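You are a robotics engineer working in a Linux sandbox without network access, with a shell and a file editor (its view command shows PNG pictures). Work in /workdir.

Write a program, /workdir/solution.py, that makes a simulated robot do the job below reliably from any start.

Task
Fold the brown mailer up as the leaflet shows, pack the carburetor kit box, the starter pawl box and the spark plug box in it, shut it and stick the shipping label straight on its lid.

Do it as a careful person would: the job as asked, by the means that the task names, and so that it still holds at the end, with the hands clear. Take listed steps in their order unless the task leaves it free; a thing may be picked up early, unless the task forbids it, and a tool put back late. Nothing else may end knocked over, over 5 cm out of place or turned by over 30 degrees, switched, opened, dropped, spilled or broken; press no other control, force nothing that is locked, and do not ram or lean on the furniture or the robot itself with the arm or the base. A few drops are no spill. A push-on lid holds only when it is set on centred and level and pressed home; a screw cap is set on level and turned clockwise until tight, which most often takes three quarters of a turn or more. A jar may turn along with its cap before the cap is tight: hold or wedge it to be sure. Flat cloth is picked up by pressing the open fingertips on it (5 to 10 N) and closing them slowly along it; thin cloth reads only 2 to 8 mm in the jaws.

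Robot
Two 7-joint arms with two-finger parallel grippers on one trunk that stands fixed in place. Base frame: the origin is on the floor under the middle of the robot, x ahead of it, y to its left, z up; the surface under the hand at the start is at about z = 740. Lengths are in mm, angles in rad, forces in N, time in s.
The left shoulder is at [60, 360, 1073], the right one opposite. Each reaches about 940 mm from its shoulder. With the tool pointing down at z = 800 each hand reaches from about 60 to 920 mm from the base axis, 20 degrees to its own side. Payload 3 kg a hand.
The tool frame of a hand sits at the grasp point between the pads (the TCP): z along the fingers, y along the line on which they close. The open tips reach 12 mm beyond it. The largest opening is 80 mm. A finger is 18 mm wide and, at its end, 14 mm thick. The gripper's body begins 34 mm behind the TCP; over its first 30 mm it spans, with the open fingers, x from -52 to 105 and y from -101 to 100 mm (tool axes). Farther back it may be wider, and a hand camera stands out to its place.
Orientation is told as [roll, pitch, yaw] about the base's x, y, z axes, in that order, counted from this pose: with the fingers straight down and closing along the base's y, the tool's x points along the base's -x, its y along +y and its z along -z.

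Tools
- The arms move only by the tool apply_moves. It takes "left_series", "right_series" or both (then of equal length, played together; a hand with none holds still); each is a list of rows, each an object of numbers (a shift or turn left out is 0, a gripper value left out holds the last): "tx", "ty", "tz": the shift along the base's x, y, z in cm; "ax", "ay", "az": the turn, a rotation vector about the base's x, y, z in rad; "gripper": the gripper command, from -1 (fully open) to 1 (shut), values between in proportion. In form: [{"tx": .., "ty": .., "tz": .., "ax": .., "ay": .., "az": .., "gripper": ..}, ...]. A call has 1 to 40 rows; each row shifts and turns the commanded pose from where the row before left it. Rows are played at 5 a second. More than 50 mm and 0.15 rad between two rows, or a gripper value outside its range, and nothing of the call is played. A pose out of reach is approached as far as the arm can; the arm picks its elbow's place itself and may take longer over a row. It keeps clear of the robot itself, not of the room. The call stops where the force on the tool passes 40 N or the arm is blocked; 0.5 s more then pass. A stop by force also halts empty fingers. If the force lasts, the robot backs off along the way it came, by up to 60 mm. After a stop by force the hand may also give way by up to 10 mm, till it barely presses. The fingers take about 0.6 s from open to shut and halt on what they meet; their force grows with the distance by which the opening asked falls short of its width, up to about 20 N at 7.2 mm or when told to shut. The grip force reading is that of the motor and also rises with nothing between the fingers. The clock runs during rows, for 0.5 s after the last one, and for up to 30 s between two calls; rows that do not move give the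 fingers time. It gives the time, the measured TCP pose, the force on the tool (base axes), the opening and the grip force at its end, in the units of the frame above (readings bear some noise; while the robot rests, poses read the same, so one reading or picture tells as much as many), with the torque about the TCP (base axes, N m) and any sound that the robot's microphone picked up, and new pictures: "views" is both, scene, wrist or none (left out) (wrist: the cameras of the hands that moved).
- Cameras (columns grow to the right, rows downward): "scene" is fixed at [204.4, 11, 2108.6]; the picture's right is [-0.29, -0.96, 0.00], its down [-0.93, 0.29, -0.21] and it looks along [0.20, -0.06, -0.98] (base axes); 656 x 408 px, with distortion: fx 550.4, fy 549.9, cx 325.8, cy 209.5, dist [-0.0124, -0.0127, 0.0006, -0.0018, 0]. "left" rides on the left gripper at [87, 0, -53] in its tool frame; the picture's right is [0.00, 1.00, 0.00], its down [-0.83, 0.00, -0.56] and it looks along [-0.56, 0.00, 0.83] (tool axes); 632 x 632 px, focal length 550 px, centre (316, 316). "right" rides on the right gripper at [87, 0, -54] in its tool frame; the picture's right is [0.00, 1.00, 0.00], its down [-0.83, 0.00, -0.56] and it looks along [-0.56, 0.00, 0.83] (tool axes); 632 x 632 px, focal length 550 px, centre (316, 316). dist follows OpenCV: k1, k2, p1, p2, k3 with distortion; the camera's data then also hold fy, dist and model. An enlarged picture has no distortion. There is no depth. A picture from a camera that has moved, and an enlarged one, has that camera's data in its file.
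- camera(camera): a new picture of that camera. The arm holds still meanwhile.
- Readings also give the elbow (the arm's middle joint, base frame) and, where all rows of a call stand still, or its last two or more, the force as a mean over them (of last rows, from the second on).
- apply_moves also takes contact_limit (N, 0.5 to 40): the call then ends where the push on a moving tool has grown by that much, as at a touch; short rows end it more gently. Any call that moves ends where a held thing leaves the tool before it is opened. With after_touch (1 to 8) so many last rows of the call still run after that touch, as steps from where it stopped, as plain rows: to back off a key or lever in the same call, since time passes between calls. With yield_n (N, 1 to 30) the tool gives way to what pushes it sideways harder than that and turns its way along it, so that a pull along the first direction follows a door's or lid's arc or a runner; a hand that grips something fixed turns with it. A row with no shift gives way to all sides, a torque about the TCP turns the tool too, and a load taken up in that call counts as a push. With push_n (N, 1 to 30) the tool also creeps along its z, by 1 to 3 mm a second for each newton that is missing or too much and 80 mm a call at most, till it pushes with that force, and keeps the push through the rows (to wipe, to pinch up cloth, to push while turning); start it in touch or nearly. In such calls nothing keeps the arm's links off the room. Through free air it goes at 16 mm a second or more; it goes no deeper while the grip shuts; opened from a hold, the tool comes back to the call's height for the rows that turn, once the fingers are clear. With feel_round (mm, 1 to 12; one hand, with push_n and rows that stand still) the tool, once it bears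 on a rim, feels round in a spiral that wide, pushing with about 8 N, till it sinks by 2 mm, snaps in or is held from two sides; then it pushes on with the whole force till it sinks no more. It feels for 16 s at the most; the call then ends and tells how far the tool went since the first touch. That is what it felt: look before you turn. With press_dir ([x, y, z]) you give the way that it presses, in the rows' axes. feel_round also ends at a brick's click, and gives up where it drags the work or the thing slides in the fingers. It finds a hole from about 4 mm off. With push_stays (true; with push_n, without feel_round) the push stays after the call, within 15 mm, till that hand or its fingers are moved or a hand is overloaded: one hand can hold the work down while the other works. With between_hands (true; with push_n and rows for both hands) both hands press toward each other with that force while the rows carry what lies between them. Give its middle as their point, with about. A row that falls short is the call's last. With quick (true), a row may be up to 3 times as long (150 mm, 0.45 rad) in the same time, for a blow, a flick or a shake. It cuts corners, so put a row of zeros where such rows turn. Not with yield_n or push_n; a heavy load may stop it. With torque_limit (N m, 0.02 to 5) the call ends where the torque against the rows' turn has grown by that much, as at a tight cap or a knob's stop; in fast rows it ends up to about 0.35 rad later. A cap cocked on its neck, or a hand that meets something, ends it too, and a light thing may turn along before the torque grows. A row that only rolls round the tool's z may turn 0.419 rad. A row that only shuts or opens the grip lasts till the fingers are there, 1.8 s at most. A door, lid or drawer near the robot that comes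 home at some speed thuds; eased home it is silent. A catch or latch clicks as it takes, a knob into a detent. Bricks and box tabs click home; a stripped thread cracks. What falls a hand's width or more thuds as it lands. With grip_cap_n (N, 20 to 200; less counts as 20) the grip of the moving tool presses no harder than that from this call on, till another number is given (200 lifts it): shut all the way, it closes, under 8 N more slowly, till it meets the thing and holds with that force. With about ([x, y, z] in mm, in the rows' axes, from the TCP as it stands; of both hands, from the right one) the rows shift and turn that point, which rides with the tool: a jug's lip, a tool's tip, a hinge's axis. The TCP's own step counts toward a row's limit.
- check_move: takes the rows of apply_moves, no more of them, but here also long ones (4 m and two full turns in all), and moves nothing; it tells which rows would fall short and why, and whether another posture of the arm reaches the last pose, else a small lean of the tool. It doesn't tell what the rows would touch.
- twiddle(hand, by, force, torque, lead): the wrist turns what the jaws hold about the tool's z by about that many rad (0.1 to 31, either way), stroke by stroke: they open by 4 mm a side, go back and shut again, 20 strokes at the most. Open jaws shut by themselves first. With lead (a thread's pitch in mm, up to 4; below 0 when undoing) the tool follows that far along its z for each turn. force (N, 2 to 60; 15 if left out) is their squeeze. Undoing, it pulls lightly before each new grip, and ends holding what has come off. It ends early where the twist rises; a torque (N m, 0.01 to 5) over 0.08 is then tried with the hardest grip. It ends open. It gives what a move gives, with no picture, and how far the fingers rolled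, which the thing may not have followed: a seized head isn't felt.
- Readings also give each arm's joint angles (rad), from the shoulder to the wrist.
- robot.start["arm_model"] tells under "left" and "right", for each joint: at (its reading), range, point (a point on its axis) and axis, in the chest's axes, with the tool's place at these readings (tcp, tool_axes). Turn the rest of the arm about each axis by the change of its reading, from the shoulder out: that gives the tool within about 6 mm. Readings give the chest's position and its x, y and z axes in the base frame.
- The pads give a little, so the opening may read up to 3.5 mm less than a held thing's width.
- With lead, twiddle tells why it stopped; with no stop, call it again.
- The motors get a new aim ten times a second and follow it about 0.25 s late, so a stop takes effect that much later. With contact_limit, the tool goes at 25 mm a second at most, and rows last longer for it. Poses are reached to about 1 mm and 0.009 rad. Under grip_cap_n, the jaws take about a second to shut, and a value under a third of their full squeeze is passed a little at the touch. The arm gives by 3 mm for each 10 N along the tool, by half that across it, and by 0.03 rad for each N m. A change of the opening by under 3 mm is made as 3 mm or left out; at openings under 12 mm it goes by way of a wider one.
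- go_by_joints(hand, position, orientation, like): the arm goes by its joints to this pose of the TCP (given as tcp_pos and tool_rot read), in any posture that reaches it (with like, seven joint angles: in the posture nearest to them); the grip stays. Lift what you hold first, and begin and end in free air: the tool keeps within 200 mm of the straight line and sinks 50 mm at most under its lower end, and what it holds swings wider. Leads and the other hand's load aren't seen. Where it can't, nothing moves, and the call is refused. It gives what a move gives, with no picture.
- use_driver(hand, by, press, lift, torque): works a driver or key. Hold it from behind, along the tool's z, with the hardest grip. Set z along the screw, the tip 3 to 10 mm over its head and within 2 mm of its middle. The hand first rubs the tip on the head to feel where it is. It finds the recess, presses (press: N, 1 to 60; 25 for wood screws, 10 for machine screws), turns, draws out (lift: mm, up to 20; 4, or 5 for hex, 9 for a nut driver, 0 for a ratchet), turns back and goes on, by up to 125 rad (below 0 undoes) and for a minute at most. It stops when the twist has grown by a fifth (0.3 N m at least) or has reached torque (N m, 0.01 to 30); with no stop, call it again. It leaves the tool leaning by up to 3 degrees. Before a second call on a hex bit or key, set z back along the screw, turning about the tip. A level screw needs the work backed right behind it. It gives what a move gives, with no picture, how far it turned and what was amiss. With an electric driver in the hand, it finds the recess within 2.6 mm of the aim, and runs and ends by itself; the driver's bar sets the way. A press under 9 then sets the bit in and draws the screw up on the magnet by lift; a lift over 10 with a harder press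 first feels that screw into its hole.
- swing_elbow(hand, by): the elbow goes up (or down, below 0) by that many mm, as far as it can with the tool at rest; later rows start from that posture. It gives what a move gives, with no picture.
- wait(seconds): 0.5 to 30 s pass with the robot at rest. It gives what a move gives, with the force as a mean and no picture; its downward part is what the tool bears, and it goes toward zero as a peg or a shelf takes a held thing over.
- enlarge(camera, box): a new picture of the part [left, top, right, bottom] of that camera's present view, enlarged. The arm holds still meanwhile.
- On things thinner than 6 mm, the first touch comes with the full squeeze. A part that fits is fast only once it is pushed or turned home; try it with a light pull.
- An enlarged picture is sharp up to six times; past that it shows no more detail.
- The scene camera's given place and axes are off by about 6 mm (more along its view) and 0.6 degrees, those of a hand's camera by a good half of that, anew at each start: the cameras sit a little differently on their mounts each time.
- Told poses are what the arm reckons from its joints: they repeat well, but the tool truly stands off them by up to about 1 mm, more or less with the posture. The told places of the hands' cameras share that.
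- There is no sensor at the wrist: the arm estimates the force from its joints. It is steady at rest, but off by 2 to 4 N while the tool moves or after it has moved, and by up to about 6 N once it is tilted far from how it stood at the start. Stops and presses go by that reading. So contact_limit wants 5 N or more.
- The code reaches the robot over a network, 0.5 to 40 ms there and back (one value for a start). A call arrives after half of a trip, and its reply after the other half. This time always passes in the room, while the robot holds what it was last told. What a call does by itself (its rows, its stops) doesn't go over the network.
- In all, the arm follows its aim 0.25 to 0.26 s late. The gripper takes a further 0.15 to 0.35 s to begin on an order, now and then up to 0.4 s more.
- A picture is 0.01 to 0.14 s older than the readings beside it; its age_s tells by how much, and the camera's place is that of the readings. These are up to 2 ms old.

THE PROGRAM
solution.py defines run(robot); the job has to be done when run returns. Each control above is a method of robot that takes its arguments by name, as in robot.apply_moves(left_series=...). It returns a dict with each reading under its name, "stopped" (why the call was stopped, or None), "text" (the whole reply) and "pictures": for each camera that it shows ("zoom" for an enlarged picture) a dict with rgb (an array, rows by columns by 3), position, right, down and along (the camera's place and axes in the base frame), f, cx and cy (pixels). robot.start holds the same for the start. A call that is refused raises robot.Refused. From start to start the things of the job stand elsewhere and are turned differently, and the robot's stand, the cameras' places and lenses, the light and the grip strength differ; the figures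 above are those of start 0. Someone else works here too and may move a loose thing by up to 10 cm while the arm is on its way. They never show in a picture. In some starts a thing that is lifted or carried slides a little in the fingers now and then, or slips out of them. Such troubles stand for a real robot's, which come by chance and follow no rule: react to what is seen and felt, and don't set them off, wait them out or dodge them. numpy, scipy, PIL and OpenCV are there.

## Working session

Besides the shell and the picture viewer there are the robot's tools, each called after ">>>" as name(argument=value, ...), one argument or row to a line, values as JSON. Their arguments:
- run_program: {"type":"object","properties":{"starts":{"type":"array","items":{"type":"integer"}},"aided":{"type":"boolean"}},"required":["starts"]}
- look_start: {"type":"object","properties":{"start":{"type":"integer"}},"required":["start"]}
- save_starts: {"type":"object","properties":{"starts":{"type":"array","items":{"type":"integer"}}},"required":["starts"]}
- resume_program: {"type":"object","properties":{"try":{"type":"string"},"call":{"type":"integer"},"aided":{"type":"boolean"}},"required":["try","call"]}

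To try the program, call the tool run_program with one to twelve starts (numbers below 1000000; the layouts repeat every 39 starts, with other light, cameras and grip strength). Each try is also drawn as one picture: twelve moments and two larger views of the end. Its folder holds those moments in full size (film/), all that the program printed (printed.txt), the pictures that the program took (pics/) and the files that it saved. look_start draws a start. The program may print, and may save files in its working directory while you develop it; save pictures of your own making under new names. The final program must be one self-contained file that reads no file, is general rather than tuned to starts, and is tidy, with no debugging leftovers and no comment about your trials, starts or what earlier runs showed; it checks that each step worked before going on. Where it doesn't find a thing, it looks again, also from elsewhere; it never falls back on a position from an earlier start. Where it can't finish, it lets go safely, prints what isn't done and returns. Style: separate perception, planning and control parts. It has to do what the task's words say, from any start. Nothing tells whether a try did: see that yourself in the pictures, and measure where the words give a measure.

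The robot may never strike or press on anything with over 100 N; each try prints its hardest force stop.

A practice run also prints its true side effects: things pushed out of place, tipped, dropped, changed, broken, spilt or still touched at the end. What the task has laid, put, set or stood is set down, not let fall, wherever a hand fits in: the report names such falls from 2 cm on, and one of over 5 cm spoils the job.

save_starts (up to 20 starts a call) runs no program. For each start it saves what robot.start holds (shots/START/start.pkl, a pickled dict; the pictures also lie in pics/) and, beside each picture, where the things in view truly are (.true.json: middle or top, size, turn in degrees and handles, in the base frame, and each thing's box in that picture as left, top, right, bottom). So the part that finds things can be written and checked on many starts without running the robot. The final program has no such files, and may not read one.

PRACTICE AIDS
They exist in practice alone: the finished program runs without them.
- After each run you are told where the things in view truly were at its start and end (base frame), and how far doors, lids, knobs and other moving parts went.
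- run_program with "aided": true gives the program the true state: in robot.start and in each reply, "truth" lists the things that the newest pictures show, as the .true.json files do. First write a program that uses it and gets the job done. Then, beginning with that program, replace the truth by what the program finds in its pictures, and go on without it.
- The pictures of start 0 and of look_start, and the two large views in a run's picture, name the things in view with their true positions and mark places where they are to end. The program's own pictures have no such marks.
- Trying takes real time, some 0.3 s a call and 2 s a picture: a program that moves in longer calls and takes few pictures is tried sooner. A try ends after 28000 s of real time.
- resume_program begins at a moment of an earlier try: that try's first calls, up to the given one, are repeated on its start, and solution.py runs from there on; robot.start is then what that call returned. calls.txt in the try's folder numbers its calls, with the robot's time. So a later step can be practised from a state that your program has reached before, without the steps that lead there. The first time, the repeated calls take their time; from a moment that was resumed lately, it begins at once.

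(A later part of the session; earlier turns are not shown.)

>>> run_program(
  starts=[120,121,125,130,132,134,139,146,147,150,131,148],
  aided=true,
)

```text
start 120: the program ran to its end; ended at 811 s after 515 calls; force stops 0; side effects: none; picture: runs/083_start120/film.png
truly, at the start (base frame, mm): brown mailer middle [554.0, -52.0, 741.0], turned -67.0 degrees; carburetor kit box middle [625.0, 364.0, 748.0], turned -96.0 degrees; brown mailer inside top [557.0, -50.0, 743.0], turned -67.0 degrees; starter pawl box middle [486.0, 293.0, 748.0], turned 87.0 degrees; spark plug box middle [735.0, 200.0, 751.0], turned 134.0 degrees; shipping label middle [758.0, -356.0, 815.0], turned -105.0 degrees; brown mailer left inner wall middle [475.0, 134.0, 741.0], turned to 0.0 degrees (shut 90.0, open 0.0); brown mailer left back ear middle [591.0, 97.0, 741.0], turned to 0.0 degrees (shut 90.0, open 0.0); brown mailer left wall top middle [489.0, 102.0, 741.0], turned to 0.0 degrees (shut 90.0, open 0.0); brown mailer left lid wing middle [683.0, 124.0, 741.0], turned to 0.0 degrees (shut 90.0, open 0.0); brown mailer right front ear middle [516.0, -201.0, 741.0], turned to -0.0 degrees (shut 90.0, open 0.0); brown mailer left outer wall middle [503.0, 69.0, 741.0], turned to 0.0 degrees (shut 90.0, open 0.0); brown mailer right outer wall middle [605.0, -172.0, 741.0], turned to 0.0 degrees (shut 90.0, open 0.0); brown mailer front wall middle [467.0, -88.0, 741.0], turned to 0.0 degrees (shut 90.0, open 0.0); brown mailer right wall top middle [619.0, -205.0, 741.0], turned to 0.0 degrees (shut 90.0, open 0.0); brown mailer right inner wall middle [632.0, -238.0, 741.0], turned to 0.0 degrees (shut 90.0, open 0.0)
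truly, at the end (base frame, mm): brown mailer middle [465.0, -13.0, 741.0], turned -92.0 degrees; shipping label middle [465.0, -34.0, 806.0], turned -92.0 degrees; brown mailer left wall top middle [468.0, 83.0, 807.0], turned to 80.4 degrees (shut 90.0, open 0.0); brown mailer right wall top middle [463.0, -108.0, 807.0], turned to 88.1 degrees (shut 90.0, open 0.0); brown mailer left outer wall middle [468.0, 86.0, 774.0], turned to 89.7 degrees (shut 90.0, open 0.0); brown mailer right outer wall middle [463.0, -111.0, 774.0], turned to 89.6 degrees (shut 90.0, open 0.0); brown mailer left lid wing middle [468.0, 75.0, 780.0], turned to 89.1 degrees (shut 90.0, open 0.0); brown mailer left inner wall middle [468.0, 79.0, 776.0], turned to 98.9 degrees (shut 90.0, open 0.0); brown mailer right lid wing middle [464.0, -100.0, 780.0], turned to 89.1 degrees (shut 90.0, open 0.0); brown mailer right inner wall middle [463.0, -104.0, 775.0], turned to 91.2 degrees (shut 90.0, open 0.0); brown mailer left front ear middle [433.0, 83.0, 773.0], turned to 89.6 degrees (shut 90.0, open 0.0); brown mailer right front ear middle [428.0, -107.0, 773.0], turned to 89.5 degrees (shut 90.0, open 0.0); brown mailer lid middle [466.0, -13.0, 804.0], turned to 91.5 degrees (shut 90.0, open 0.0); brown mailer back wall middle [526.0, -14.0, 774.0], turned to 90.7 degrees (shut 90.0, open 0.0); brown mailer tuck flap middle [407.0, -11.0, 773.0], turned to 88.1 degrees (shut 90.0, open 0.0); brown mailer front wall middle [403.0, -11.0, 774.0], turned to 89.4 degrees (shut 90.0, open 0.0)
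truly, parts that move: brown mailer left inner wall turns from 90 (shut) to 0 (open) degrees: 0 at the start, 0 to 108.9 on the way, 98.9 at the end; brown mailer left back ear turns from 90 (shut) to 0 (open) degrees: 0 at the start, -8.6 to 149.1 on the way, 89.6 at the end; brown mailer left wall top turns from 90 (shut) to 0 (open) degrees: 0 at the start, -0.1 to 85.1 on the way, 80.4 at the end; brown mailer left lid wing turns from 90 (shut) to 0 (open) degrees: 0 at the start, 0 to 148.6 on the way, 89.1 at the end; brown mailer right front ear turns from 90 (shut) to 0 (open) degrees: -0 at the start, -19.5 to 154.9 on the way, 89.5 at the end; brown mailer left outer wall turns from 90 (shut) to 0 (open) degrees: 0 at the start, -0.2 to 90.4 on the way, 89.7 at the end; brown mailer right outer wall turns from 90 (shut) to 0 (open) degrees: 0 at the start, 0 to 90.4 on the way, 89.6 at the end; brown mailer front wall turns from 90 (shut) to 0 (open) degrees: 0 at the start, 0 to 143.5 on the way, 89.4 at the end
undone [] 811s

start 121: the program ran to its end; ended at 901 s after 586 calls; force stops 0; side effects: none; picture: runs/083_start121/film.png
truly, at the start (base frame, mm): brown mailer middle [527.0, -19.0, 741.0], turned -82.0 degrees; carburetor kit box middle [735.0, 322.0, 748.0], turned 6.0 degrees; brown mailer inside top [531.0, -18.0, 743.0], turned -82.0 degrees; starter pawl box middle [795.0, 413.0, 748.0], turned 101.0 degrees; spark plug box middle [610.0, 330.0, 751.0], turned 49.0 degrees; shipping label middle [649.0, -320.0, 815.0], turned -79.0 degrees; brown mailer right back ear middle [635.0, -128.0, 741.0], turned to 0.0 degrees (shut 90.0, open 0.0); brown mailer right outer wall middle [544.0, -149.0, 741.0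], turned to 0.0 degrees (shut 90.0, open 0.0); brown mailer right wall top middle [549.0, -184.0, 741.0], turned to 0.0 degrees (shut 90.0, open 0.0); brown mailer right lid wing middle [727.0, -105.0, 741.0], turned to 0.0 degrees (shut 90.0, open 0.0); brown mailer right inner wall middle [553.0, -219.0, 741.0], turned to 0.0 degrees (shut 90.0, open 0.0); brown mailer back wall middle [620.0, -7.0, 741.0], turned to -0.0 degrees (shut 90.0, open 0.0); brown mailer left inner wall middle [500.0, 182.0, 741.0], turned to 0.0 degrees (shut 90.0, open 0.0); label feeder middle [681.0, -314.0, 777.0], turned -79.0 degrees; brown mailer lid middle [711.0, 6.0, 741.0], turned to -0.0 degrees (shut 90.0, open 0.0); brown mailer right front ear middle [451.0, -152.0, 741.0], turned to -0.0 degrees (shut 90.0, open 0.0)
truly, at the end (base frame, mm): brown mailer middle [465.0, -7.0, 741.0], turned -90.0 degrees; shipping label middle [468.0, -26.0, 806.0], turned -91.0 degrees; brown mailer right wall top middle [464.0, -103.0, 807.0], turned to 88.8 degrees (shut 90.0, open 0.0); brown mailer left wall top middle [465.0, 88.0, 807.0], turned to 83.2 degrees (shut 90.0, open 0.0); brown mailer right outer wall middle [464.0, -106.0, 774.0], turned to 89.6 degrees (shut 90.0, open 0.0); brown mailer left outer wall middle [465.0, 91.0, 774.0], turned to 89.6 degrees (shut 90.0, open 0.0); brown mailer right lid wing middle [465.0, -95.0, 780.0], turned to 89.1 degrees (shut 90.0, open 0.0); brown mailer right inner wall middle [464.0, -99.0, 775.0], turned to 90.5 degrees (shut 90.0, open 0.0); brown mailer left lid wing middle [466.0, 80.0, 780.0], turned to 89.1 degrees (shut 90.0, open 0.0); brown mailer left inner wall middle [465.0, 84.0, 775.0], turned to 96.2 degrees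 (shut 90.0, open 0.0); brown mailer right front ear middle [429.0, -102.0, 773.0], turned to 89.5 degrees (shut 90.0, open 0.0); brown mailer left front ear middle [431.0, 88.0, 773.0], turned to 89.5 degrees (shut 90.0, open 0.0); label feeder middle [681.0, -314.0, 777.0], turned -79.0 degrees; brown mailer lid middle [465.0, -7.0, 804.0], turned to 91.5 degrees (shut 90.0, open 0.0); brown mailer back wall middle [526.0, -8.0, 774.0], turned to 90.7 degrees (shut 90.0, open 0.0); brown mailer tuck flap middle [406.0, -7.0, 773.0], turned to 88.1 degrees (shut 90.0, open 0.0)
truly, parts that move: brown mailer right back ear turns from 90 (shut) to 0 (open) degrees: 0 at the start, -9.3 to 148.8 on the way, 89.6 at the end; brown mailer right outer wall turns from 90 (shut) to 0 (open) degrees: 0 at the start, 0 to 90.4 on the way, 89.6 at the end; brown mailer right wall top turns from 90 (shut) to 0 (open) degrees: 0 at the start, -0.1 to 99 on the way, 88.8 at the end; brown mailer right lid wing turns from 90 (shut) to 0 (open) degrees: 0 at the start, 0 to 149.1 on the way, 89.1 at the end; brown mailer right inner wall turns from 90 (shut) to 0 (open) degrees: 0 at the start, 0 to 107 on the way, 90.5 at the end; brown mailer back wall turns from 90 (shut) to 0 (open) degrees: -0 at the start, -0 to 139.4 on the way, 90.7 at the end; brown mailer left inner wall turns from 90 (shut) to 0 (open) degrees: 0 at the start, 0 to 111.7 on the way, 96.2 at the end; brown mailer lid turns from 90 (shut) to 0 (open) degrees: -0 at the start, -49 to 91.5 on the way, 91.5 at the end
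Trying to pack the carburetor kit box: stopped (left hand): the held thing left the tool; the commanded pose is now the measured one
undone [] 900s

start 125: the program ran to its end; ended at 954 s after 597 calls; force stops 1, the hardest at 40 N; side effects: none; picture: runs/083_start125/film.png
truly, at the start (base frame, mm): brown mailer middle [558.0, -87.0, 741.0], turned -73.0 degrees; carburetor kit box middle [618.0, 181.0, 748.0], turned -97.0 degrees; brown mailer inside top [562.0, -86.0, 743.0], turned -73.0 degrees; starter pawl box middle [656.0, 312.0, 748.0], turned 4.0 degrees; spark plug box middle [520.0, 208.0, 751.0], turned 6.0 degrees; shipping label middle [575.0, -408.0, 815.0], turned -117.0 degrees; brown mailer right outer wall middle [597.0, -213.0, 741.0], turned to 0.0 degrees (shut 90.0, open 0.0); brown mailer right wall top middle [608.0, -247.0, 741.0], turned to 0.0 degrees (shut 90.0, open 0.0); brown mailer right inner wall middle [618.0, -281.0, 741.0], turned to 0.0 degrees (shut 90.0, open 0.0); brown mailer right back ear middle [683.0, -177.0, 741.0], turned to 0.0 degrees (shut 90.0, open 0.0); brown mailer right front ear middle [506.0, -232.0, 741.0], turned to -0.0 degrees (shut 90.0, open 0.0); brown mailer back wall middle [648.0, -60.0, 741.0], turned to -0.0 degrees (shut 90.0, open 0.0); brown mailer front wall middle [469.0, -115.0, 741.0], turned to 0.0 degrees (shut 90.0, open 0.0); brown mailer left back ear middle [610.0, 57.0, 741.0], turned to 0.0 degrees (shut 90.0, open 0.0); brown mailer left lid wing middle [704.0, 74.0, 741.0], turned to 0.0 degrees (shut 90.0, open 0.0); brown mailer left inner wall middle [498.0, 106.0, 741.0], turned to 0.0 degrees (shut 90.0, open 0.0)
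truly, at the end (base frame, mm): brown mailer middle [448.0, 14.0, 741.0], turned -92.0 degrees; shipping label middle [451.0, -2.0, 806.0], turned -92.0 degrees; brown mailer right wall top middle [446.0, -81.0, 807.0], turned to 87.8 degrees (shut 90.0, open 0.0); brown mailer left wall top middle [451.0, 110.0, 807.0], turned to 79.3 degrees (shut 90.0, open 0.0); brown mailer right outer wall middle [446.0, -84.0, 774.0], turned to 89.6 degrees (shut 90.0, open 0.0); brown mailer left outer wall middle [451.0, 113.0, 774.0], turned to 89.7 degrees (shut 90.0, open 0.0); brown mailer right lid wing middle [447.0, -73.0, 780.0], turned to 89.1 degrees (shut 90.0, open 0.0); brown mailer right inner wall middle [446.0, -77.0, 775.0], turned to 91.6 degrees (shut 90.0, open 0.0); brown mailer left inner wall middle [451.0, 106.0, 776.0], turned to 100.0 degrees (shut 90.0, open 0.0); brown mailer left lid wing middle [452.0, 102.0, 780.0], turned to 89.1 degrees (shut 90.0, open 0.0); brown mailer left front ear middle [417.0, 110.0, 773.0], turned to 89.6 degrees (shut 90.0, open 0.0); brown mailer right front ear middle [411.0, -80.0, 773.0], turned to 89.5 degrees (shut 90.0, open 0.0); label feeder middle [604.0, -423.0, 777.0], turned -117.0 degrees; brown mailer lid middle [449.0, 14.0, 804.0], turned to 91.4 degrees (shut 90.0, open 0.0); brown mailer back wall middle [509.0, 13.0, 774.0], turned to 90.8 degrees (shut 90.0, open 0.0); brown mailer tuck flap middle [390.0, 16.0, 773.0], turned to 88.1 degrees (shut 90.0, open 0.0)
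truly, parts that move: brown mailer right outer wall turns from 90 (shut) to 0 (open) degrees: 0 at the start, 0 to 90.4 on the way, 89.6 at the end; brown mailer right wall top turns from 90 (shut) to 0 (open) degrees: 0 at the start, -0.1 to 98.3 on the way, 87.8 at the end; brown mailer right inner wall turns from 90 (shut) to 0 (open) degrees: 0 at the start, 0 to 108.4 on the way, 91.6 at the end; brown mailer right back ear turns from 90 (shut) to 0 (open) degrees: 0 at the start, -12.3 to 147.9 on the way, 89.6 at the end; brown mailer right front ear turns from 90 (shut) to 0 (open) degrees: -0 at the start, -20.1 to 152.8 on the way, 89.5 at the end; brown mailer back wall turns from 90 (shut) to 0 (open) degrees: -0 at the start, -0 to 140.8 on the way, 90.8 at the end; brown mailer front wall turns from 90 (shut) to 0 (open) degrees: 0 at the start, 0 to 143.7 on the way, 89.3 at the end; brown mailer left back ear turns from 90 (shut) to 0 (open) degrees: 0 at the start, -12.3 to 149.6 on the way, 89.6 at the end
Trying to fold the back wall up: stopped in row 37 (right hand): the force on the tool passed its limit at 40 N (the readings are from after the stop); the commanded pose is now the measured one
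undone [] 954s

start 130: the program ran to its end; ended at 910 s after 578 calls; force stops 1, the hardest at 40 N; side effects: none; picture: runs/083_start130/film.png
truly, at the start (base frame, mm): brown mailer middle [557.0, -18.0, 741.0], turned -91.0 degrees; carburetor kit box middle [653.0, 317.0, 748.0], turned 100.0 degrees; brown mailer inside top [561.0, -18.0, 743.0], turned -91.0 degrees; starter pawl box middle [777.0, 419.0, 748.0], turned -11.0 degrees; spark plug box middle [541.0, 386.0, 751.0], turned 116.0 degrees; shipping label middle [652.0, -371.0, 815.0], turned -95.0 degrees; brown mailer right outer wall middle [556.0, -149.0, 741.0], turned to 0.0 degrees (shut 90.0, open 0.0); brown mailer right wall top middle [555.0, -185.0, 741.0], turned to 0.0 degrees (shut 90.0, open 0.0); brown mailer right front ear middle [463.0, -139.0, 741.0], turned to -0.0 degrees (shut 90.0, open 0.0); brown mailer right back ear middle [649.0, -141.0, 741.0], turned to 0.0 degrees (shut 90.0, open 0.0); brown mailer front wall middle [464.0, -17.0, 741.0], turned to 0.0 degrees (shut 90.0, open 0.0); brown mailer back wall middle [652.0, -19.0, 741.0], turned to -0.0 degrees (shut 90.0, open 0.0); brown mailer right inner wall middle [555.0, -220.0, 741.0], turned to 0.0 degrees (shut 90.0, open 0.0); brown mailer left inner wall middle [560.0, 184.0, 741.0], turned to 0.0 degrees (shut 90.0, open 0.0); brown mailer right lid wing middle [743.0, -131.0, 741.0], turned to 0.0 degrees (shut 90.0, open 0.0); brown mailer lid middle [744.0, -20.0, 741.0], turned to -0.0 degrees (shut 90.0, open 0.0)
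truly, at the end (base frame, mm): brown mailer middle [460.0, 11.0, 741.0], turned -89.0 degrees; shipping label middle [465.0, -7.0, 806.0], turned -90.0 degrees; brown mailer right wall top middle [461.0, -84.0, 807.0], turned to 88.8 degrees (shut 90.0, open 0.0); brown mailer left wall top middle [459.0, 107.0, 807.0], turned to 88.8 degrees (shut 90.0, open 0.0); brown mailer right outer wall middle [461.0, -87.0, 774.0], turned to 89.6 degrees (shut 90.0, open 0.0); brown mailer left outer wall middle [459.0, 110.0, 774.0], turned to 89.6 degrees (shut 90.0, open 0.0); brown mailer right lid wing middle [462.0, -76.0, 780.0], turned to 89.1 degrees (shut 90.0, open 0.0); brown mailer right inner wall middle [461.0, -80.0, 775.0], turned to 90.6 degrees (shut 90.0, open 0.0); brown mailer left lid wing middle [460.0, 99.0, 780.0], turned to 89.1 degrees (shut 90.0, open 0.0); brown mailer left inner wall middle [459.0, 103.0, 775.0], turned to 90.5 degrees (shut 90.0, open 0.0); brown mailer right front ear middle [427.0, -84.0, 773.0], turned to 89.5 degrees (shut 90.0, open 0.0); brown mailer left front ear middle [425.0, 106.0, 773.0], turned to 89.5 degrees (shut 90.0, open 0.0); brown mailer lid middle [461.0, 11.0, 804.0], turned to 91.5 degrees (shut 90.0, open 0.0); label feeder middle [685.0, -374.0, 777.0], turned -95.0 degrees; brown mailer back wall middle [521.0, 12.0, 774.0], turned to 90.7 degrees (shut 90.0, open 0.0); brown mailer tuck flap middle [401.0, 11.0, 773.0], turned to 88.1 degrees (shut 90.0, open 0.0)
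truly, parts that move: brown mailer right outer wall turns from 90 (shut) to 0 (open) degrees: 0 at the start, 0 to 90.4 on the way, 89.6 at the end; brown mailer right wall top turns from 90 (shut) to 0 (open) degrees: 0 at the start, -0.1 to 98.9 on the way, 88.8 at the end; brown mailer right front ear turns from 90 (shut) to 0 (open) degrees: -0 at the start, -21.9 to 151.1 on the way, 89.5 at the end; brown mailer right back ear turns from 90 (shut) to 0 (open) degrees: 0 at the start, -1 to 147.5 on the way, 89.6 at the end; brown mailer front wall turns from 90 (shut) to 0 (open) degrees: 0 at the start, 0 to 144.3 on the way, 89.3 at the end; brown mailer back wall turns from 90 (shut) to 0 (open) degrees: -0 at the start, -0 to 139 on the way, 90.7 at the end; brown mailer right inner wall turns from 90 (shut) to 0 (open) degrees: 0 at the start, 0 to 108.7 on the way, 90.6 at the end; brown mailer left inner wall turns from 90 (shut) to 0 (open) degrees: 0 at the start, 0 to 110.8 on the way, 90.5 at the end
Trying to roll the right side in: stopped in row 3 (right hand): the force on the tool passed its limit at 40 N (the readings are from after the stop); the commanded pose is now the measured one
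Trying to fold the left lid wing in: the left lid wing stays at 76 degrees
undone [] 910s

start 132: the program ran to its end; ended at 884 s after 568 calls; force stops 0; side effects: none; picture: runs/083_start132/film.png
truly, at the start (base frame, mm): brown mailer middle [524.0, -38.0, 741.0], turned -119.0 degrees; carburetor kit box middle [787.0, 64.0, 748.0], turned 119.0 degrees; brown mailer inside top [528.0, -40.0, 743.0], turned -119.0 degrees; starter pawl box middle [665.0, 243.0, 748.0], turned 161.0 degrees; spark plug box middle [556.0, 339.0, 751.0], turned -76.0 degrees; shipping label middle [742.0, -396.0, 815.0], turned -94.0 degrees; brown mailer right lid wing middle [633.0, -227.0, 741.0], turned to 0.0 degrees (shut 90.0, open 0.0); brown mailer right back ear middle [545.0, -190.0, 741.0], turned to 0.0 degrees (shut 90.0, open 0.0); brown mailer right outer wall middle [460.0, -152.0, 741.0], turned to 0.0 degrees (shut 90.0, open 0.0); brown mailer right wall top middle [442.0, -183.0, 741.0], turned to 0.0 degrees (shut 90.0, open 0.0); brown mailer lid middle [687.0, -130.0, 741.0], turned to -0.0 degrees (shut 90.0, open 0.0); brown mailer back wall middle [606.0, -84.0, 741.0], turned to -0.0 degrees (shut 90.0, open 0.0); brown mailer right inner wall middle [425.0, -214.0, 741.0], turned to 0.0 degrees (shut 90.0, open 0.0); brown mailer tuck flap middle [764.0, -173.0, 741.0], turned to -0.0 degrees (shut 90.0, open 0.0); label feeder middle [775.0, -398.0, 777.0], turned -94.0 degrees; brown mailer left inner wall middle [624.0, 138.0, 741.0], turned to 0.0 degrees (shut 90.0, open 0.0)
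truly, at the end (base frame, mm): brown mailer middle [464.0, -6.0, 741.0], turned -91.0 degrees; shipping label middle [468.0, -21.0, 806.0], turned -92.0 degrees; brown mailer right wall top middle [462.0, -101.0, 807.0], turned to 89.1 degrees (shut 90.0, open 0.0); brown mailer left wall top middle [467.0, 89.0, 807.0], turned to 79.8 degrees (shut 90.0, open 0.0); brown mailer right outer wall middle [462.0, -104.0, 774.0], turned to 89.6 degrees (shut 90.0, open 0.0); brown mailer left outer wall middle [467.0, 93.0, 774.0], turned to 89.7 degrees (shut 90.0, open 0.0); brown mailer right lid wing middle [463.0, -93.0, 780.0], turned to 89.1 degrees (shut 90.0, open 0.0); brown mailer right inner wall middle [462.0, -97.0, 775.0], turned to 90.3 degrees (shut 90.0, open 0.0); brown mailer left inner wall middle [467.0, 86.0, 776.0], turned to 99.4 degrees (shut 90.0, open 0.0); brown mailer left lid wing middle [468.0, 82.0, 780.0], turned to 89.1 degrees (shut 90.0, open 0.0); brown mailer left front ear middle [432.0, 90.0, 773.0], turned to 89.6 degrees (shut 90.0, open 0.0); brown mailer right front ear middle [428.0, -100.0, 773.0], turned to 89.5 degrees (shut 90.0, open 0.0); brown mailer lid middle [465.0, -6.0, 804.0], turned to 91.5 degrees (shut 90.0, open 0.0); brown mailer back wall middle [525.0, -7.0, 774.0], turned to 90.7 degrees (shut 90.0, open 0.0); brown mailer tuck flap middle [406.0, -4.0, 773.0], turned to 88.1 degrees (shut 90.0, open 0.0); brown mailer front wall middle [403.0, -4.0, 774.0], turned to 89.4 degrees (shut 90.0, open 0.0)
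truly, parts that move: brown mailer right lid wing turns from 90 (shut) to 0 (open) degrees: 0 at the start, 0 to 150.5 on the way, 89.1 at the end; brown mailer right back ear turns from 90 (shut) to 0 (open) degrees: 0 at the start, -1 to 147.6 on the way, 89.6 at the end; brown mailer right outer wall turns from 90 (shut) to 0 (open) degrees: 0 at the start, 0 to 90.4 on the way, 89.6 at the end; brown mailer right wall top turns from 90 (shut) to 0 (open) degrees: 0 at the start, -0.1 to 98.6 on the way, 89.1 at the end; brown mailer lid turns from 90 (shut) to 0 (open) degrees: -0 at the start, -46.7 to 91.5 on the way, 91.5 at the end; brown mailer back wall turns from 90 (shut) to 0 (open) degrees: -0 at the start, -0 to 140 on the way, 90.7 at the end; brown mailer right inner wall turns from 90 (shut) to 0 (open) degrees: 0 at the start, 0 to 105.6 on the way, 90.3 at the end; brown mailer tuck flap turns from 90 (shut) to 0 (open) degrees: -0 at the start, -1.4 to 129 on the way, 88.1 at the end
undone [] 884s

start 134: the program ran to its end; ended at 870 s after 565 calls; force stops 0; side effects: none; picture: runs/083_start134/film.png
truly, at the start (base frame, mm): brown mailer middle [450.0, 6.0, 741.0], turned -80.0 degrees; carburetor kit box middle [663.0, 330.0, 748.0], turned 49.0 degrees; brown mailer inside top [454.0, 7.0, 743.0], turned -80.0 degrees; starter pawl box middle [462.0, 294.0, 748.0], turned -96.0 degrees; spark plug box middle [602.0, 218.0, 751.0], turned 174.0 degrees; shipping label middle [591.0, -351.0, 815.0], turned -88.0 degrees; brown mailer left inner wall middle [415.0, 205.0, 741.0], turned to 0.0 degrees (shut 90.0, open 0.0); brown mailer left wall top middle [421.0, 170.0, 741.0], turned to 0.0 degrees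 (shut 90.0, open 0.0); brown mailer left back ear middle [520.0, 143.0, 741.0], turned to 0.0 degrees (shut 90.0, open 0.0); brown mailer left outer wall middle [427.0, 135.0, 741.0], turned to 0.0 degrees (shut 90.0, open 0.0); brown mailer left lid wing middle [615.0, 148.0, 741.0], turned to 0.0 degrees (shut 90.0, open 0.0); brown mailer left front ear middle [337.0, 110.0, 741.0], turned to -0.0 degrees (shut 90.0, open 0.0); brown mailer right back ear middle [562.0, -99.0, 741.0], turned to 0.0 degrees (shut 90.0, open 0.0); brown mailer right wall top middle [479.0, -158.0, 741.0], turned to 0.0 degrees (shut 90.0, open 0.0); brown mailer right outer wall middle [473.0, -123.0, 741.0], turned to 0.0 degrees (shut 90.0, open 0.0); brown mailer right lid wing middle [654.0, -71.0, 741.0], turned to 0.0 degrees (shut 90.0, open 0.0)
truly, at the end (base frame, mm): brown mailer middle [432.0, -42.0, 741.0], turned -91.0 degrees; shipping label middle [435.0, -59.0, 806.0], turned -90.0 degrees; brown mailer left wall top middle [433.0, 53.0, 807.0], turned to 80.7 degrees (shut 90.0, open 0.0); brown mailer right wall top middle [431.0, -137.0, 807.0], turned to 81.8 degrees (shut 90.0, open 0.0); label feeder middle [624.0, -350.0, 777.0], turned -88.0 degrees; brown mailer left outer wall middle [433.0, 57.0, 774.0], turned to 89.6 degrees (shut 90.0, open 0.0); brown mailer right outer wall middle [431.0, -140.0, 774.0], turned to 89.6 degrees (shut 90.0, open 0.0); brown mailer right lid wing middle [432.0, -129.0, 780.0], turned to 89.1 degrees (shut 90.0, open 0.0); brown mailer left lid wing middle [434.0, 46.0, 780.0], turned to 89.1 degrees (shut 90.0, open 0.0); brown mailer left inner wall middle [433.0, 50.0, 776.0], turned to 98.6 degrees (shut 90.0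, open 0.0); brown mailer right inner wall middle [431.0, -133.0, 775.0], turned to 97.5 degrees (shut 90.0, open 0.0); brown mailer left front ear middle [399.0, 54.0, 773.0], turned to 89.6 degrees (shut 90.0, open 0.0); brown mailer right front ear middle [397.0, -136.0, 773.0], turned to 89.5 degrees (shut 90.0, open 0.0); brown mailer lid middle [433.0, -42.0, 804.0], turned to 91.4 degrees (shut 90.0, open 0.0); brown mailer back wall middle [493.0, -42.0, 774.0], turned to 90.8 degrees (shut 90.0, open 0.0); brown mailer tuck flap middle [373.0, -41.0, 773.0], turned to 88.2 degrees (shut 90.0, open 0.0)
truly, parts that move: brown mailer left inner wall turns from 90 (shut) to 0 (open) degrees: 0 at the start, 0 to 110.7 on the way, 98.6 at the end; brown mailer left wall top turns from 90 (shut) to 0 (open) degrees: 0 at the start, -0.1 to 87 on the way, 80.7 at the end; brown mailer left back ear turns from 90 (shut) to 0 (open) degrees: 0 at the start, -11 to 149.3 on the way, 89.6 at the end; brown mailer left outer wall turns from 90 (shut) to 0 (open) degrees: 0 at the start, 0 to 90.5 on the way, 89.6 at the end; brown mailer left lid wing turns from 90 (shut) to 0 (open) degrees: 0 at the start, 0 to 148.5 on the way, 89.1 at the end; brown mailer left front ear turns from 90 (shut) to 0 (open) degrees: -0 at the start, -20.4 to 150.7 on the way, 89.6 at the end; brown mailer right back ear turns from 90 (shut) to 0 (open) degrees: 0 at the start, -0.8 to 149.4 on the way, 89.6 at the end; brown mailer right wall top turns from 90 (shut) to 0 (open) degrees: 0 at the start, -0.1 to 99 on the way, 81.8 at the end
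undone [] 870s

start 139: the program ran to its end; ended at 871 s after 566 calls; force stops 0; side effects: none; picture: runs/083_start139/film.png
truly, at the start (base frame, mm): brown mailer middle [530.0, -169.0, 741.0], turned 38.0 degrees; carburetor kit box middle [676.0, 322.0, 748.0], turned -117.0 degrees; brown mailer inside top [527.0, -166.0, 743.0], turned 38.0 degrees; starter pawl box middle [690.0, 228.0, 748.0], turned -179.0 degrees; spark plug box middle [551.0, 250.0, 751.0], turned -30.0 degrees; shipping label middle [544.0, -431.0, 815.0], turned -115.0 degrees; brown mailer left outer wall middle [426.0, -249.0, 741.0], turned to 0.0 degrees (shut 90.0, open 0.0); brown mailer left wall top middle [397.0, -270.0, 741.0], turned to 0.0 degrees (shut 90.0, open 0.0); brown mailer left front ear middle [489.0, -317.0, 741.0], turned to -0.0 degrees (shut 90.0, open 0.0); brown mailer left inner wall middle [369.0, -292.0, 741.0], turned to 0.0 degrees (shut 90.0, open 0.0); brown mailer left back ear middle [376.0, -170.0, 741.0], turned to 0.0 degrees (shut 90.0, open 0.0); brown mailer front wall middle [587.0, -243.0, 741.0], turned to 0.0 degrees (shut 90.0, open 0.0); brown mailer back wall middle [472.0, -94.0, 741.0], turned to -0.0 degrees (shut 90.0, open 0.0); brown mailer left lid wing middle [327.0, -88.0, 741.0], turned to 0.0 degrees (shut 90.0, open 0.0); label feeder middle [574.0, -445.0, 777.0], turned -115.0 degrees; brown mailer lid middle [416.0, -21.0, 741.0], turned to -0.0 degrees (shut 90.0, open 0.0)
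truly, at the end (base frame, mm): brown mailer middle [451.0, -20.0, 741.0], turned -92.0 degrees; shipping label middle [452.0, -42.0, 806.0], turned -92.0 degrees; brown mailer left wall top middle [454.0, 75.0, 807.0], turned to 81.0 degrees (shut 90.0, open 0.0); brown mailer right wall top middle [447.0, -115.0, 807.0], turned to 90.0 degrees (shut 90.0, open 0.0); brown mailer left outer wall middle [454.0, 78.0, 774.0], turned to 89.6 degrees (shut 90.0, open 0.0); brown mailer right outer wall middle [447.0, -119.0, 774.0], turned to 89.6 degrees (shut 90.0, open 0.0); brown mailer left lid wing middle [455.0, 67.0, 780.0], turned to 89.1 degrees (shut 90.0, open 0.0); brown mailer left inner wall middle [454.0, 71.0, 776.0], turned to 98.3 degrees (shut 90.0, open 0.0); brown mailer right lid wing middle [448.0, -107.0, 780.0], turned to 89.1 degrees (shut 90.0, open 0.0); brown mailer right inner wall middle [447.0, -111.0, 775.0], turned to 89.4 degrees (shut 90.0, open 0.0); label feeder middle [574.0, -445.0, 777.0], turned -115.0 degrees; brown mailer lid middle [451.0, -20.0, 804.0], turned to 91.4 degrees (shut 90.0, open 0.0); brown mailer back wall middle [512.0, -22.0, 774.0], turned to 90.8 degrees (shut 90.0, open 0.0); brown mailer tuck flap middle [392.0, -18.0, 773.0], turned to 88.2 degrees (shut 90.0, open 0.0); brown mailer front wall middle [389.0, -18.0, 774.0], turned to 89.3 degrees (shut 90.0, open 0.0)
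truly, parts that move: brown mailer left outer wall turns from 90 (shut) to 0 (open) degrees: 0 at the start, 0 to 90.4 on the way, 89.6 at the end; brown mailer left wall top turns from 90 (shut) to 0 (open) degrees: 0 at the start, -0.1 to 87.6 on the way, 81 at the end; brown mailer left front ear turns from 90 (shut) to 0 (open) degrees: -0 at the start, -19.1 to 152.4 on the way, 89.6 at the end; brown mailer left inner wall turns from 90 (shut) to 0 (open) degrees: 0 at the start, 0 to 110.2 on the way, 98.3 at the end; brown mailer left back ear turns from 90 (shut) to 0 (open) degrees: 0 at the start, -9.8 to 151.1 on the way, 89.6 at the end; brown mailer front wall turns from 90 (shut) to 0 (open) degrees: 0 at the start, 0 to 143.3 on the way, 89.3 at the end; brown mailer back wall turns from 90 (shut) to 0 (open) degrees: -0 at the start, -0 to 139.6 on the way, 90.8 at the end; brown mailer left lid wing turns from 90 (shut) to 0 (open) degrees: 0 at the start, 0 to 149.5 on the way, 89.1 at the end
undone [] 870s

start 146: the program ran to its end; ended at 835 s after 536 calls; force stops 0; side effects: none; picture: runs/083_start146/film.png
truly, at the start (base frame, mm): brown mailer middle [511.0, -2.0, 741.0], turned -73.0 degrees; carburetor kit box middle [646.0, 254.0, 748.0], turned -103.0 degrees; brown mailer inside top [514.0, 0.0, 743.0], turned -73.0 degrees; starter pawl box middle [502.0, 421.0, 748.0], turned -153.0 degrees; spark plug box middle [737.0, 286.0, 751.0], turned 134.0 degrees; shipping label middle [747.0, -375.0, 815.0], turned -95.0 degrees; brown mailer left inner wall middle [450.0, 191.0, 741.0], turned to 0.0 degrees (shut 90.0, open 0.0); brown mailer right front ear middle [459.0, -146.0, 741.0], turned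 to -0.0 degrees (shut 90.0, open 0.0); brown mailer left wall top middle [461.0, 158.0, 741.0], turned to 0.0 degrees (shut 90.0, open 0.0); brown mailer right outer wall middle [550.0, -127.0, 741.0], turned to 0.0 degrees (shut 90.0, open 0.0); brown mailer right wall top middle [561.0, -161.0, 741.0], turned to 0.0 degrees (shut 90.0, open 0.0); brown mailer right inner wall middle [571.0, -195.0, 741.0], turned to 0.0 degrees (shut 90.0, open 0.0); brown mailer left back ear middle [562.0, 143.0, 741.0], turned to 0.0 degrees (shut 90.0, open 0.0); brown mailer left outer wall middle [471.0, 123.0, 741.0], turned to 0.0 degrees (shut 90.0, open 0.0); brown mailer front wall middle [421.0, -30.0, 741.0], turned to 0.0 degrees (shut 90.0, open 0.0); brown mailer left lid wing middle [656.0, 160.0, 741.0], turned to 0.0 degrees (shut 90.0, open 0.0)
truly, at the end (base frame, mm): brown mailer middle [424.0, -41.0, 741.0], turned -91.0 degrees; shipping label middle [425.0, -58.0, 806.0], turned -91.0 degrees; brown mailer left wall top middle [425.0, 54.0, 807.0], turned to 79.4 degrees (shut 90.0, open 0.0); brown mailer right wall top middle [422.0, -136.0, 807.0], turned to 88.6 degrees (shut 90.0, open 0.0); brown mailer left outer wall middle [425.0, 58.0, 774.0], turned to 89.7 degrees (shut 90.0, open 0.0); brown mailer right outer wall middle [422.0, -139.0, 774.0], turned to 89.6 degrees (shut 90.0, open 0.0); brown mailer left lid wing middle [426.0, 47.0, 780.0], turned to 89.1 degrees (shut 90.0, open 0.0); brown mailer left inner wall middle [425.0, 51.0, 776.0], turned to 99.9 degrees (shut 90.0, open 0.0); brown mailer right lid wing middle [423.0, -128.0, 780.0], turned to 89.1 degrees (shut 90.0, open 0.0); brown mailer right inner wall middle [422.0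, -132.0, 775.0], turned to 90.7 degrees (shut 90.0, open 0.0); brown mailer left front ear middle [391.0, 55.0, 773.0], turned to 89.6 degrees (shut 90.0, open 0.0); brown mailer right front ear middle [388.0, -135.0, 773.0], turned to 89.5 degrees (shut 90.0, open 0.0); brown mailer lid middle [424.0, -41.0, 804.0], turned to 91.5 degrees (shut 90.0, open 0.0); brown mailer back wall middle [485.0, -42.0, 774.0], turned to 90.7 degrees (shut 90.0, open 0.0); brown mailer tuck flap middle [365.0, -40.0, 773.0], turned to 88.1 degrees (shut 90.0, open 0.0); brown mailer front wall middle [362.0, -40.0, 774.0], turned to 89.4 degrees (shut 90.0, open 0.0)
truly, parts that move: brown mailer left inner wall turns from 90 (shut) to 0 (open) degrees: 0 at the start, 0 to 110.6 on the way, 99.9 at the end; brown mailer right front ear turns from 90 (shut) to 0 (open) degrees: -0 at the start, -17.9 to 152.2 on the way, 89.5 at the end; brown mailer left wall top turns from 90 (shut) to 0 (open) degrees: 0 at the start, -0.1 to 82.3 on the way, 79.4 at the end; brown mailer right outer wall turns from 90 (shut) to 0 (open) degrees: 0 at the start, 0 to 90.4 on the way, 89.6 at the end; brown mailer right wall top turns from 90 (shut) to 0 (open) degrees: 0 at the start, -0.1 to 98.9 on the way, 88.6 at the end; brown mailer right inner wall turns from 90 (shut) to 0 (open) degrees: 0 at the start, 0 to 110.1 on the way, 90.7 at the end; brown mailer left back ear turns from 90 (shut) to 0 (open) degrees: 0 at the start, -9 to 149 on the way, 89.6 at the end; brown mailer left outer wall turns from 90 (shut) to 0 (open) degrees: 0 at the start, 0 to 90.4 on the way, 89.7 at the end
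undone [] 835s

start 147: the program ran to its end; ended at 864 s after 563 calls; force stops 0; side effects: none; picture: runs/083_start147/film.png
truly, at the start (base frame, mm): brown mailer middle [446.0, 84.0, 741.0], turned -118.0 degrees; carburetor kit box middle [735.0, 277.0, 748.0], turned -173.0 degrees; brown mailer inside top [450.0, 82.0, 743.0], turned -118.0 degrees; starter pawl box middle [686.0, 375.0, 748.0], turned -116.0 degrees; spark plug box middle [621.0, 430.0, 751.0], turned -88.0 degrees; shipping label middle [554.0, -380.0, 815.0], turned -101.0 degrees; brown mailer right back ear middle [472.0, -67.0, 741.0], turned to 0.0 degrees (shut 90.0, open 0.0); brown mailer right lid wing middle [561.0, -101.0, 741.0], turned to 0.0 degrees (shut 90.0, open 0.0); brown mailer right outer wall middle [386.0, -32.0, 741.0], turned to 0.0 degrees (shut 90.0, open 0.0); brown mailer back wall middle [530.0, 40.0, 741.0], turned to -0.0 degrees (shut 90.0, open 0.0); brown mailer right wall top middle [369.0, -64.0, 741.0], turned to 0.0 degrees (shut 90.0, open 0.0); brown mailer right inner wall middle [353.0, -95.0, 741.0], turned to 0.0 degrees (shut 90.0, open 0.0); brown mailer lid middle [612.0, -2.0, 741.0], turned to -0.0 degrees (shut 90.0, open 0.0); brown mailer left front ear middle [421.0, 236.0, 741.0], turned to -0.0 degrees (shut 90.0, open 0.0); brown mailer left inner wall middle [540.0, 263.0, 741.0], turned to 0.0 degrees (shut 90.0, open 0.0); brown mailer right front ear middle [308.0, 19.0, 741.0], turned to -0.0 degrees (shut 90.0, open 0.0)
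truly, at the end (base frame, mm): brown mailer middle [431.0, -41.0, 741.0], turned -91.0 degrees; shipping label middle [434.0, -58.0, 806.0], turned -91.0 degrees; brown mailer left wall top middle [433.0, 54.0, 807.0], turned to 80.5 degrees (shut 90.0, open 0.0); brown mailer right wall top middle [430.0, -136.0, 807.0], turned to 85.2 degrees (shut 90.0, open 0.0); label feeder middle [586.0, -386.0, 777.0], turned -101.0 degrees; brown mailer left outer wall middle [433.0, 57.0, 774.0], turned to 89.6 degrees (shut 90.0, open 0.0); brown mailer right outer wall middle [430.0, -140.0, 774.0], turned to 89.6 degrees (shut 90.0, open 0.0); brown mailer left lid wing middle [434.0, 46.0, 780.0], turned to 89.1 degrees (shut 90.0, open 0.0); brown mailer left inner wall middle [433.0, 50.0, 776.0], turned to 98.8 degrees (shut 90.0, open 0.0); brown mailer right lid wing middle [430.0, -129.0, 780.0], turned to 89.1 degrees (shut 90.0, open 0.0); brown mailer right inner wall middle [430.0, -133.0, 775.0], turned to 94.1 degrees (shut 90.0, open 0.0); brown mailer left front ear middle [399.0, 55.0, 773.0], turned to 89.6 degrees (shut 90.0, open 0.0); brown mailer right front ear middle [395.0, -136.0, 773.0], turned to 89.5 degrees (shut 90.0, open 0.0); brown mailer lid middle [432.0, -41.0, 804.0], turned to 91.2 degrees (shut 90.0, open 0.0); brown mailer back wall middle [492.0, -42.0, 774.0], turned to 91.0 degrees (shut 90.0, open 0.0); brown mailer tuck flap middle [373.0, -40.0, 773.0], turned to 88.4 degrees (shut 90.0, open 0.0)
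truly, parts that move: brown mailer right back ear turns from 90 (shut) to 0 (open) degrees: 0 at the start, -1 to 148.8 on the way, 89.6 at the end; brown mailer right lid wing turns from 90 (shut) to 0 (open) degrees: 0 at the start, 0 to 149.7 on the way, 89.1 at the end; brown mailer right outer wall turns from 90 (shut) to 0 (open) degrees: 0 at the start, 0 to 90.4 on the way, 89.6 at the end; brown mailer back wall turns from 90 (shut) to 0 (open) degrees: -0 at the start, -0 to 141.5 on the way, 91 at the end; brown mailer right wall top turns from 90 (shut) to 0 (open) degrees: 0 at the start, -0.1 to 98.7 on the way, 85.2 at the end; brown mailer right inner wall turns from 90 (shut) to 0 (open) degrees: 0 at the start, 0 to 109.8 on the way, 94.1 at the end; brown mailer lid turns from 90 (shut) to 0 (open) degrees: -0 at the start, -52.7 to 91.2 on the way, 91.2 at the end; brown mailer left front ear turns from 90 (shut) to 0 (open) degrees: -0 at the start, -18.2 to 152.2 on the way, 89.6 at the end
undone [] 864s

start 150: the program ran to its end; ended at 988 s after 634 calls; force stops 1, the hardest at 40 N; side effects: none; picture: runs/083_start150/film.png
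truly, at the start (base frame, mm): brown mailer middle [414.0, 19.0, 741.0], turned -86.0 degrees; carburetor kit box middle [529.0, 443.0, 748.0], turned 151.0 degrees; brown mailer inside top [418.0, 19.0, 743.0], turned -86.0 degrees; starter pawl box middle [678.0, 344.0, 748.0], turned 5.0 degrees; spark plug box middle [537.0, 279.0, 751.0], turned 146.0 degrees; shipping label middle [610.0, -288.0, 815.0], turned -103.0 degrees; brown mailer right lid wing middle [607.0, -80.0, 741.0], turned to 0.0 degrees (shut 90.0, open 0.0); brown mailer right back ear middle [514.0, -97.0, 741.0], turned to 0.0 degrees (shut 90.0, open 0.0); brown mailer lid middle [600.0, 31.0, 741.0], turned to -0.0 degrees (shut 90.0, open 0.0); brown mailer back wall middle [508.0, 25.0, 741.0], turned to -0.0 degrees (shut 90.0, open 0.0); brown mailer right outer wall middle [422.0, -112.0, 741.0], turned to 0.0 degrees (shut 90.0, open 0.0); label feeder middle [642.0, -296.0, 777.0], turned -103.0 degrees; brown mailer left inner wall middle [401.0, 221.0, 741.0], turned to 0.0 degrees (shut 90.0, open 0.0); brown mailer tuck flap middle [688.0, 36.0, 741.0], turned to -0.0 degrees (shut 90.0, open 0.0); brown mailer left back ear middle [498.0, 147.0, 741.0], turned to 0.0 degrees (shut 90.0, open 0.0); brown mailer left wall top middle [403.0, 185.0, 741.0], turned to 0.0 degrees (shut 90.0, open 0.0)
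truly, at the end (base frame, mm): brown mailer middle [398.0, -40.0, 741.0], turned -91.0 degrees; shipping label middle [402.0, -60.0, 806.0], turned -91.0 degrees; brown mailer left wall top middle [399.0, 55.0, 807.0], turned to 86.3 degrees (shut 90.0, open 0.0); brown mailer right wall top middle [398.0, -135.0, 807.0], turned to 89.9 degrees (shut 90.0, open 0.0); label feeder middle [642.0, -296.0, 777.0], turned -103.0 degrees; brown mailer left outer wall middle [399.0, 59.0, 774.0], turned to 89.6 degrees (shut 90.0, open 0.0); brown mailer left lid wing middle [400.0, 48.0, 780.0], turned to 89.1 degrees (shut 90.0, open 0.0); brown mailer right outer wall middle [398.0, -138.0, 774.0], turned to 89.6 degrees (shut 90.0, open 0.0); brown mailer left inner wall middle [399.0, 52.0, 775.0], turned to 93.0 degrees (shut 90.0, open 0.0); brown mailer right lid wing middle [399.0, -127.0, 780.0], turned to 89.1 degrees (shut 90.0, open 0.0); brown mailer right inner wall middle [398.0, -131.0, 775.0], turned to 89.5 degrees (shut 90.0, open 0.0); brown mailer left front ear middle [365.0, 56.0, 773.0], turned to 89.5 degrees (shut 90.0, open 0.0); brown mailer lid middle [399.0, -40.0, 804.0], turned to 91.5 degrees (shut 90.0, open 0.0); brown mailer back wall middle [460.0, -40.0, 774.0], turned to 90.7 degrees (shut 90.0, open 0.0); brown mailer tuck flap middle [340.0, -39.0, 773.0], turned to 88.1 degrees (shut 90.0, open 0.0); brown mailer front wall middle [337.0, -39.0, 774.0], turned to 89.3 degrees (shut 90.0, open 0.0)
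truly, parts that move: brown mailer right lid wing turns from 90 (shut) to 0 (open) degrees: 0 at the start, 0 to 148.9 on the way, 89.1 at the end; brown mailer right back ear turns from 90 (shut) to 0 (open) degrees: 0 at the start, -0.9 to 149.5 on the way, 89.6 at the end; brown mailer lid turns from 90 (shut) to 0 (open) degrees: -0 at the start, -50.4 to 91.5 on the way, 91.5 at the end; brown mailer back wall turns from 90 (shut) to 0 (open) degrees: -0 at the start, -0 to 140.2 on the way, 90.7 at the end; brown mailer right outer wall turns from 90 (shut) to 0 (open) degrees: 0 at the start, 0 to 90.4 on the way, 89.6 at the end; brown mailer left inner wall turns from 90 (shut) to 0 (open) degrees: 0 at the start, 0 to 110 on the way, 93 at the end; brown mailer tuck flap turns from 90 (shut) to 0 (open) degrees: -0 at the start, -4 to 119.6 on the way, 88.1 at the end; brown mailer left back ear turns from 90 (shut) to 0 (open) degrees: 0 at the start, -11 to 150.7 on the way, 89.5 at the end
Trying to roll the right side in: stopped in row 3 (right hand): the force on the tool passed its limit at 40 N (the readings are from after the stop); the commanded pose is now the measured one
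Trying to roll the right side in: the inner wall has not locked
undone [] 988s

start 131: the program ran to its end; ended at 976 s after 640 calls; force stops 1, the hardest at 40 N; side effects: none; picture: runs/083_start131/film.png
truly, at the start (base frame, mm): brown mailer middle [474.0, -78.0, 741.0], turned -84.0 degrees; carburetor kit box middle [548.0, 418.0, 748.0], turned 133.0 degrees; brown mailer inside top [478.0, -78.0, 743.0], turned -84.0 degrees; starter pawl box middle [354.0, 226.0, 748.0], turned -28.0 degrees; spark plug box middle [547.0, 274.0, 751.0], turned -97.0 degrees; shipping label middle [474.0, -442.0, 815.0], turned -66.0 degrees; brown mailer right outer wall middle [488.0, -208.0, 741.0], turned to 0.0 degrees (shut 90.0, open 0.0); brown mailer right wall top middle [491.0, -244.0, 741.0], turned to 0.0 degrees (shut 90.0, open 0.0); brown mailer right back ear middle [579.0, -191.0, 741.0], turned to 0.0 degrees (shut 90.0, open 0.0); brown mailer right inner wall middle [495.0, -279.0, 741.0], turned to 0.0 degrees (shut 90.0, open 0.0); brown mailer right front ear middle [395.0, -209.0, 741.0], turned to -0.0 degrees (shut 90.0, open 0.0); brown mailer back wall middle [568.0, -69.0, 741.0], turned to -0.0 degrees (shut 90.0, open 0.0); brown mailer front wall middle [381.0, -88.0, 741.0], turned to 0.0 degrees (shut 90.0, open 0.0); brown mailer left inner wall middle [454.0, 123.0, 741.0], turned to 0.0 degrees (shut 90.0, open 0.0); brown mailer right lid wing middle [672.0, -170.0, 741.0], turned to 0.0 degrees (shut 90.0, open 0.0); brown mailer left wall top middle [457.0, 88.0, 741.0], turned to 0.0 degrees (shut 90.0, open 0.0)
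truly, at the end (base frame, mm): brown mailer middle [474.0, -36.0, 741.0], turned -94.0 degrees; shipping label middle [476.0, -54.0, 806.0], turned -94.0 degrees; brown mailer right wall top middle [467.0, -131.0, 807.0], turned to 86.0 degrees (shut 90.0, open 0.0); brown mailer left wall top middle [480.0, 59.0, 807.0], turned to 79.5 degrees (shut 90.0, open 0.0); label feeder middle [504.0, -429.0, 777.0], turned -66.0 degrees; brown mailer right outer wall middle [467.0, -135.0, 774.0], turned to 89.6 degrees (shut 90.0, open 0.0); brown mailer left outer wall middle [480.0, 62.0, 774.0], turned to 89.7 degrees (shut 90.0, open 0.0); brown mailer right lid wing middle [469.0, -124.0, 780.0], turned to 89.1 degrees (shut 90.0, open 0.0); brown mailer right inner wall middle [468.0, -128.0, 775.0], turned to 93.3 degrees (shut 90.0, open 0.0); brown mailer left inner wall middle [480.0, 55.0, 776.0], turned to 99.8 degrees (shut 90.0, open 0.0); brown mailer left front ear middle [446.0, 61.0, 773.0], turned to 89.6 degrees (shut 90.0, open 0.0); brown mailer left lid wing middle [480.0, 51.0, 780.0], turned to 89.1 degrees (shut 90.0, open 0.0); brown mailer right front ear middle [433.0, -129.0, 773.0], turned to 89.5 degrees (shut 90.0, open 0.0); brown mailer lid middle [474.0, -37.0, 804.0], turned to 91.5 degrees (shut 90.0, open 0.0); brown mailer back wall middle [535.0, -40.0, 774.0], turned to 90.7 degrees (shut 90.0, open 0.0); brown mailer tuck flap middle [415.0, -33.0, 773.0], turned to 88.1 degrees (shut 90.0, open 0.0)
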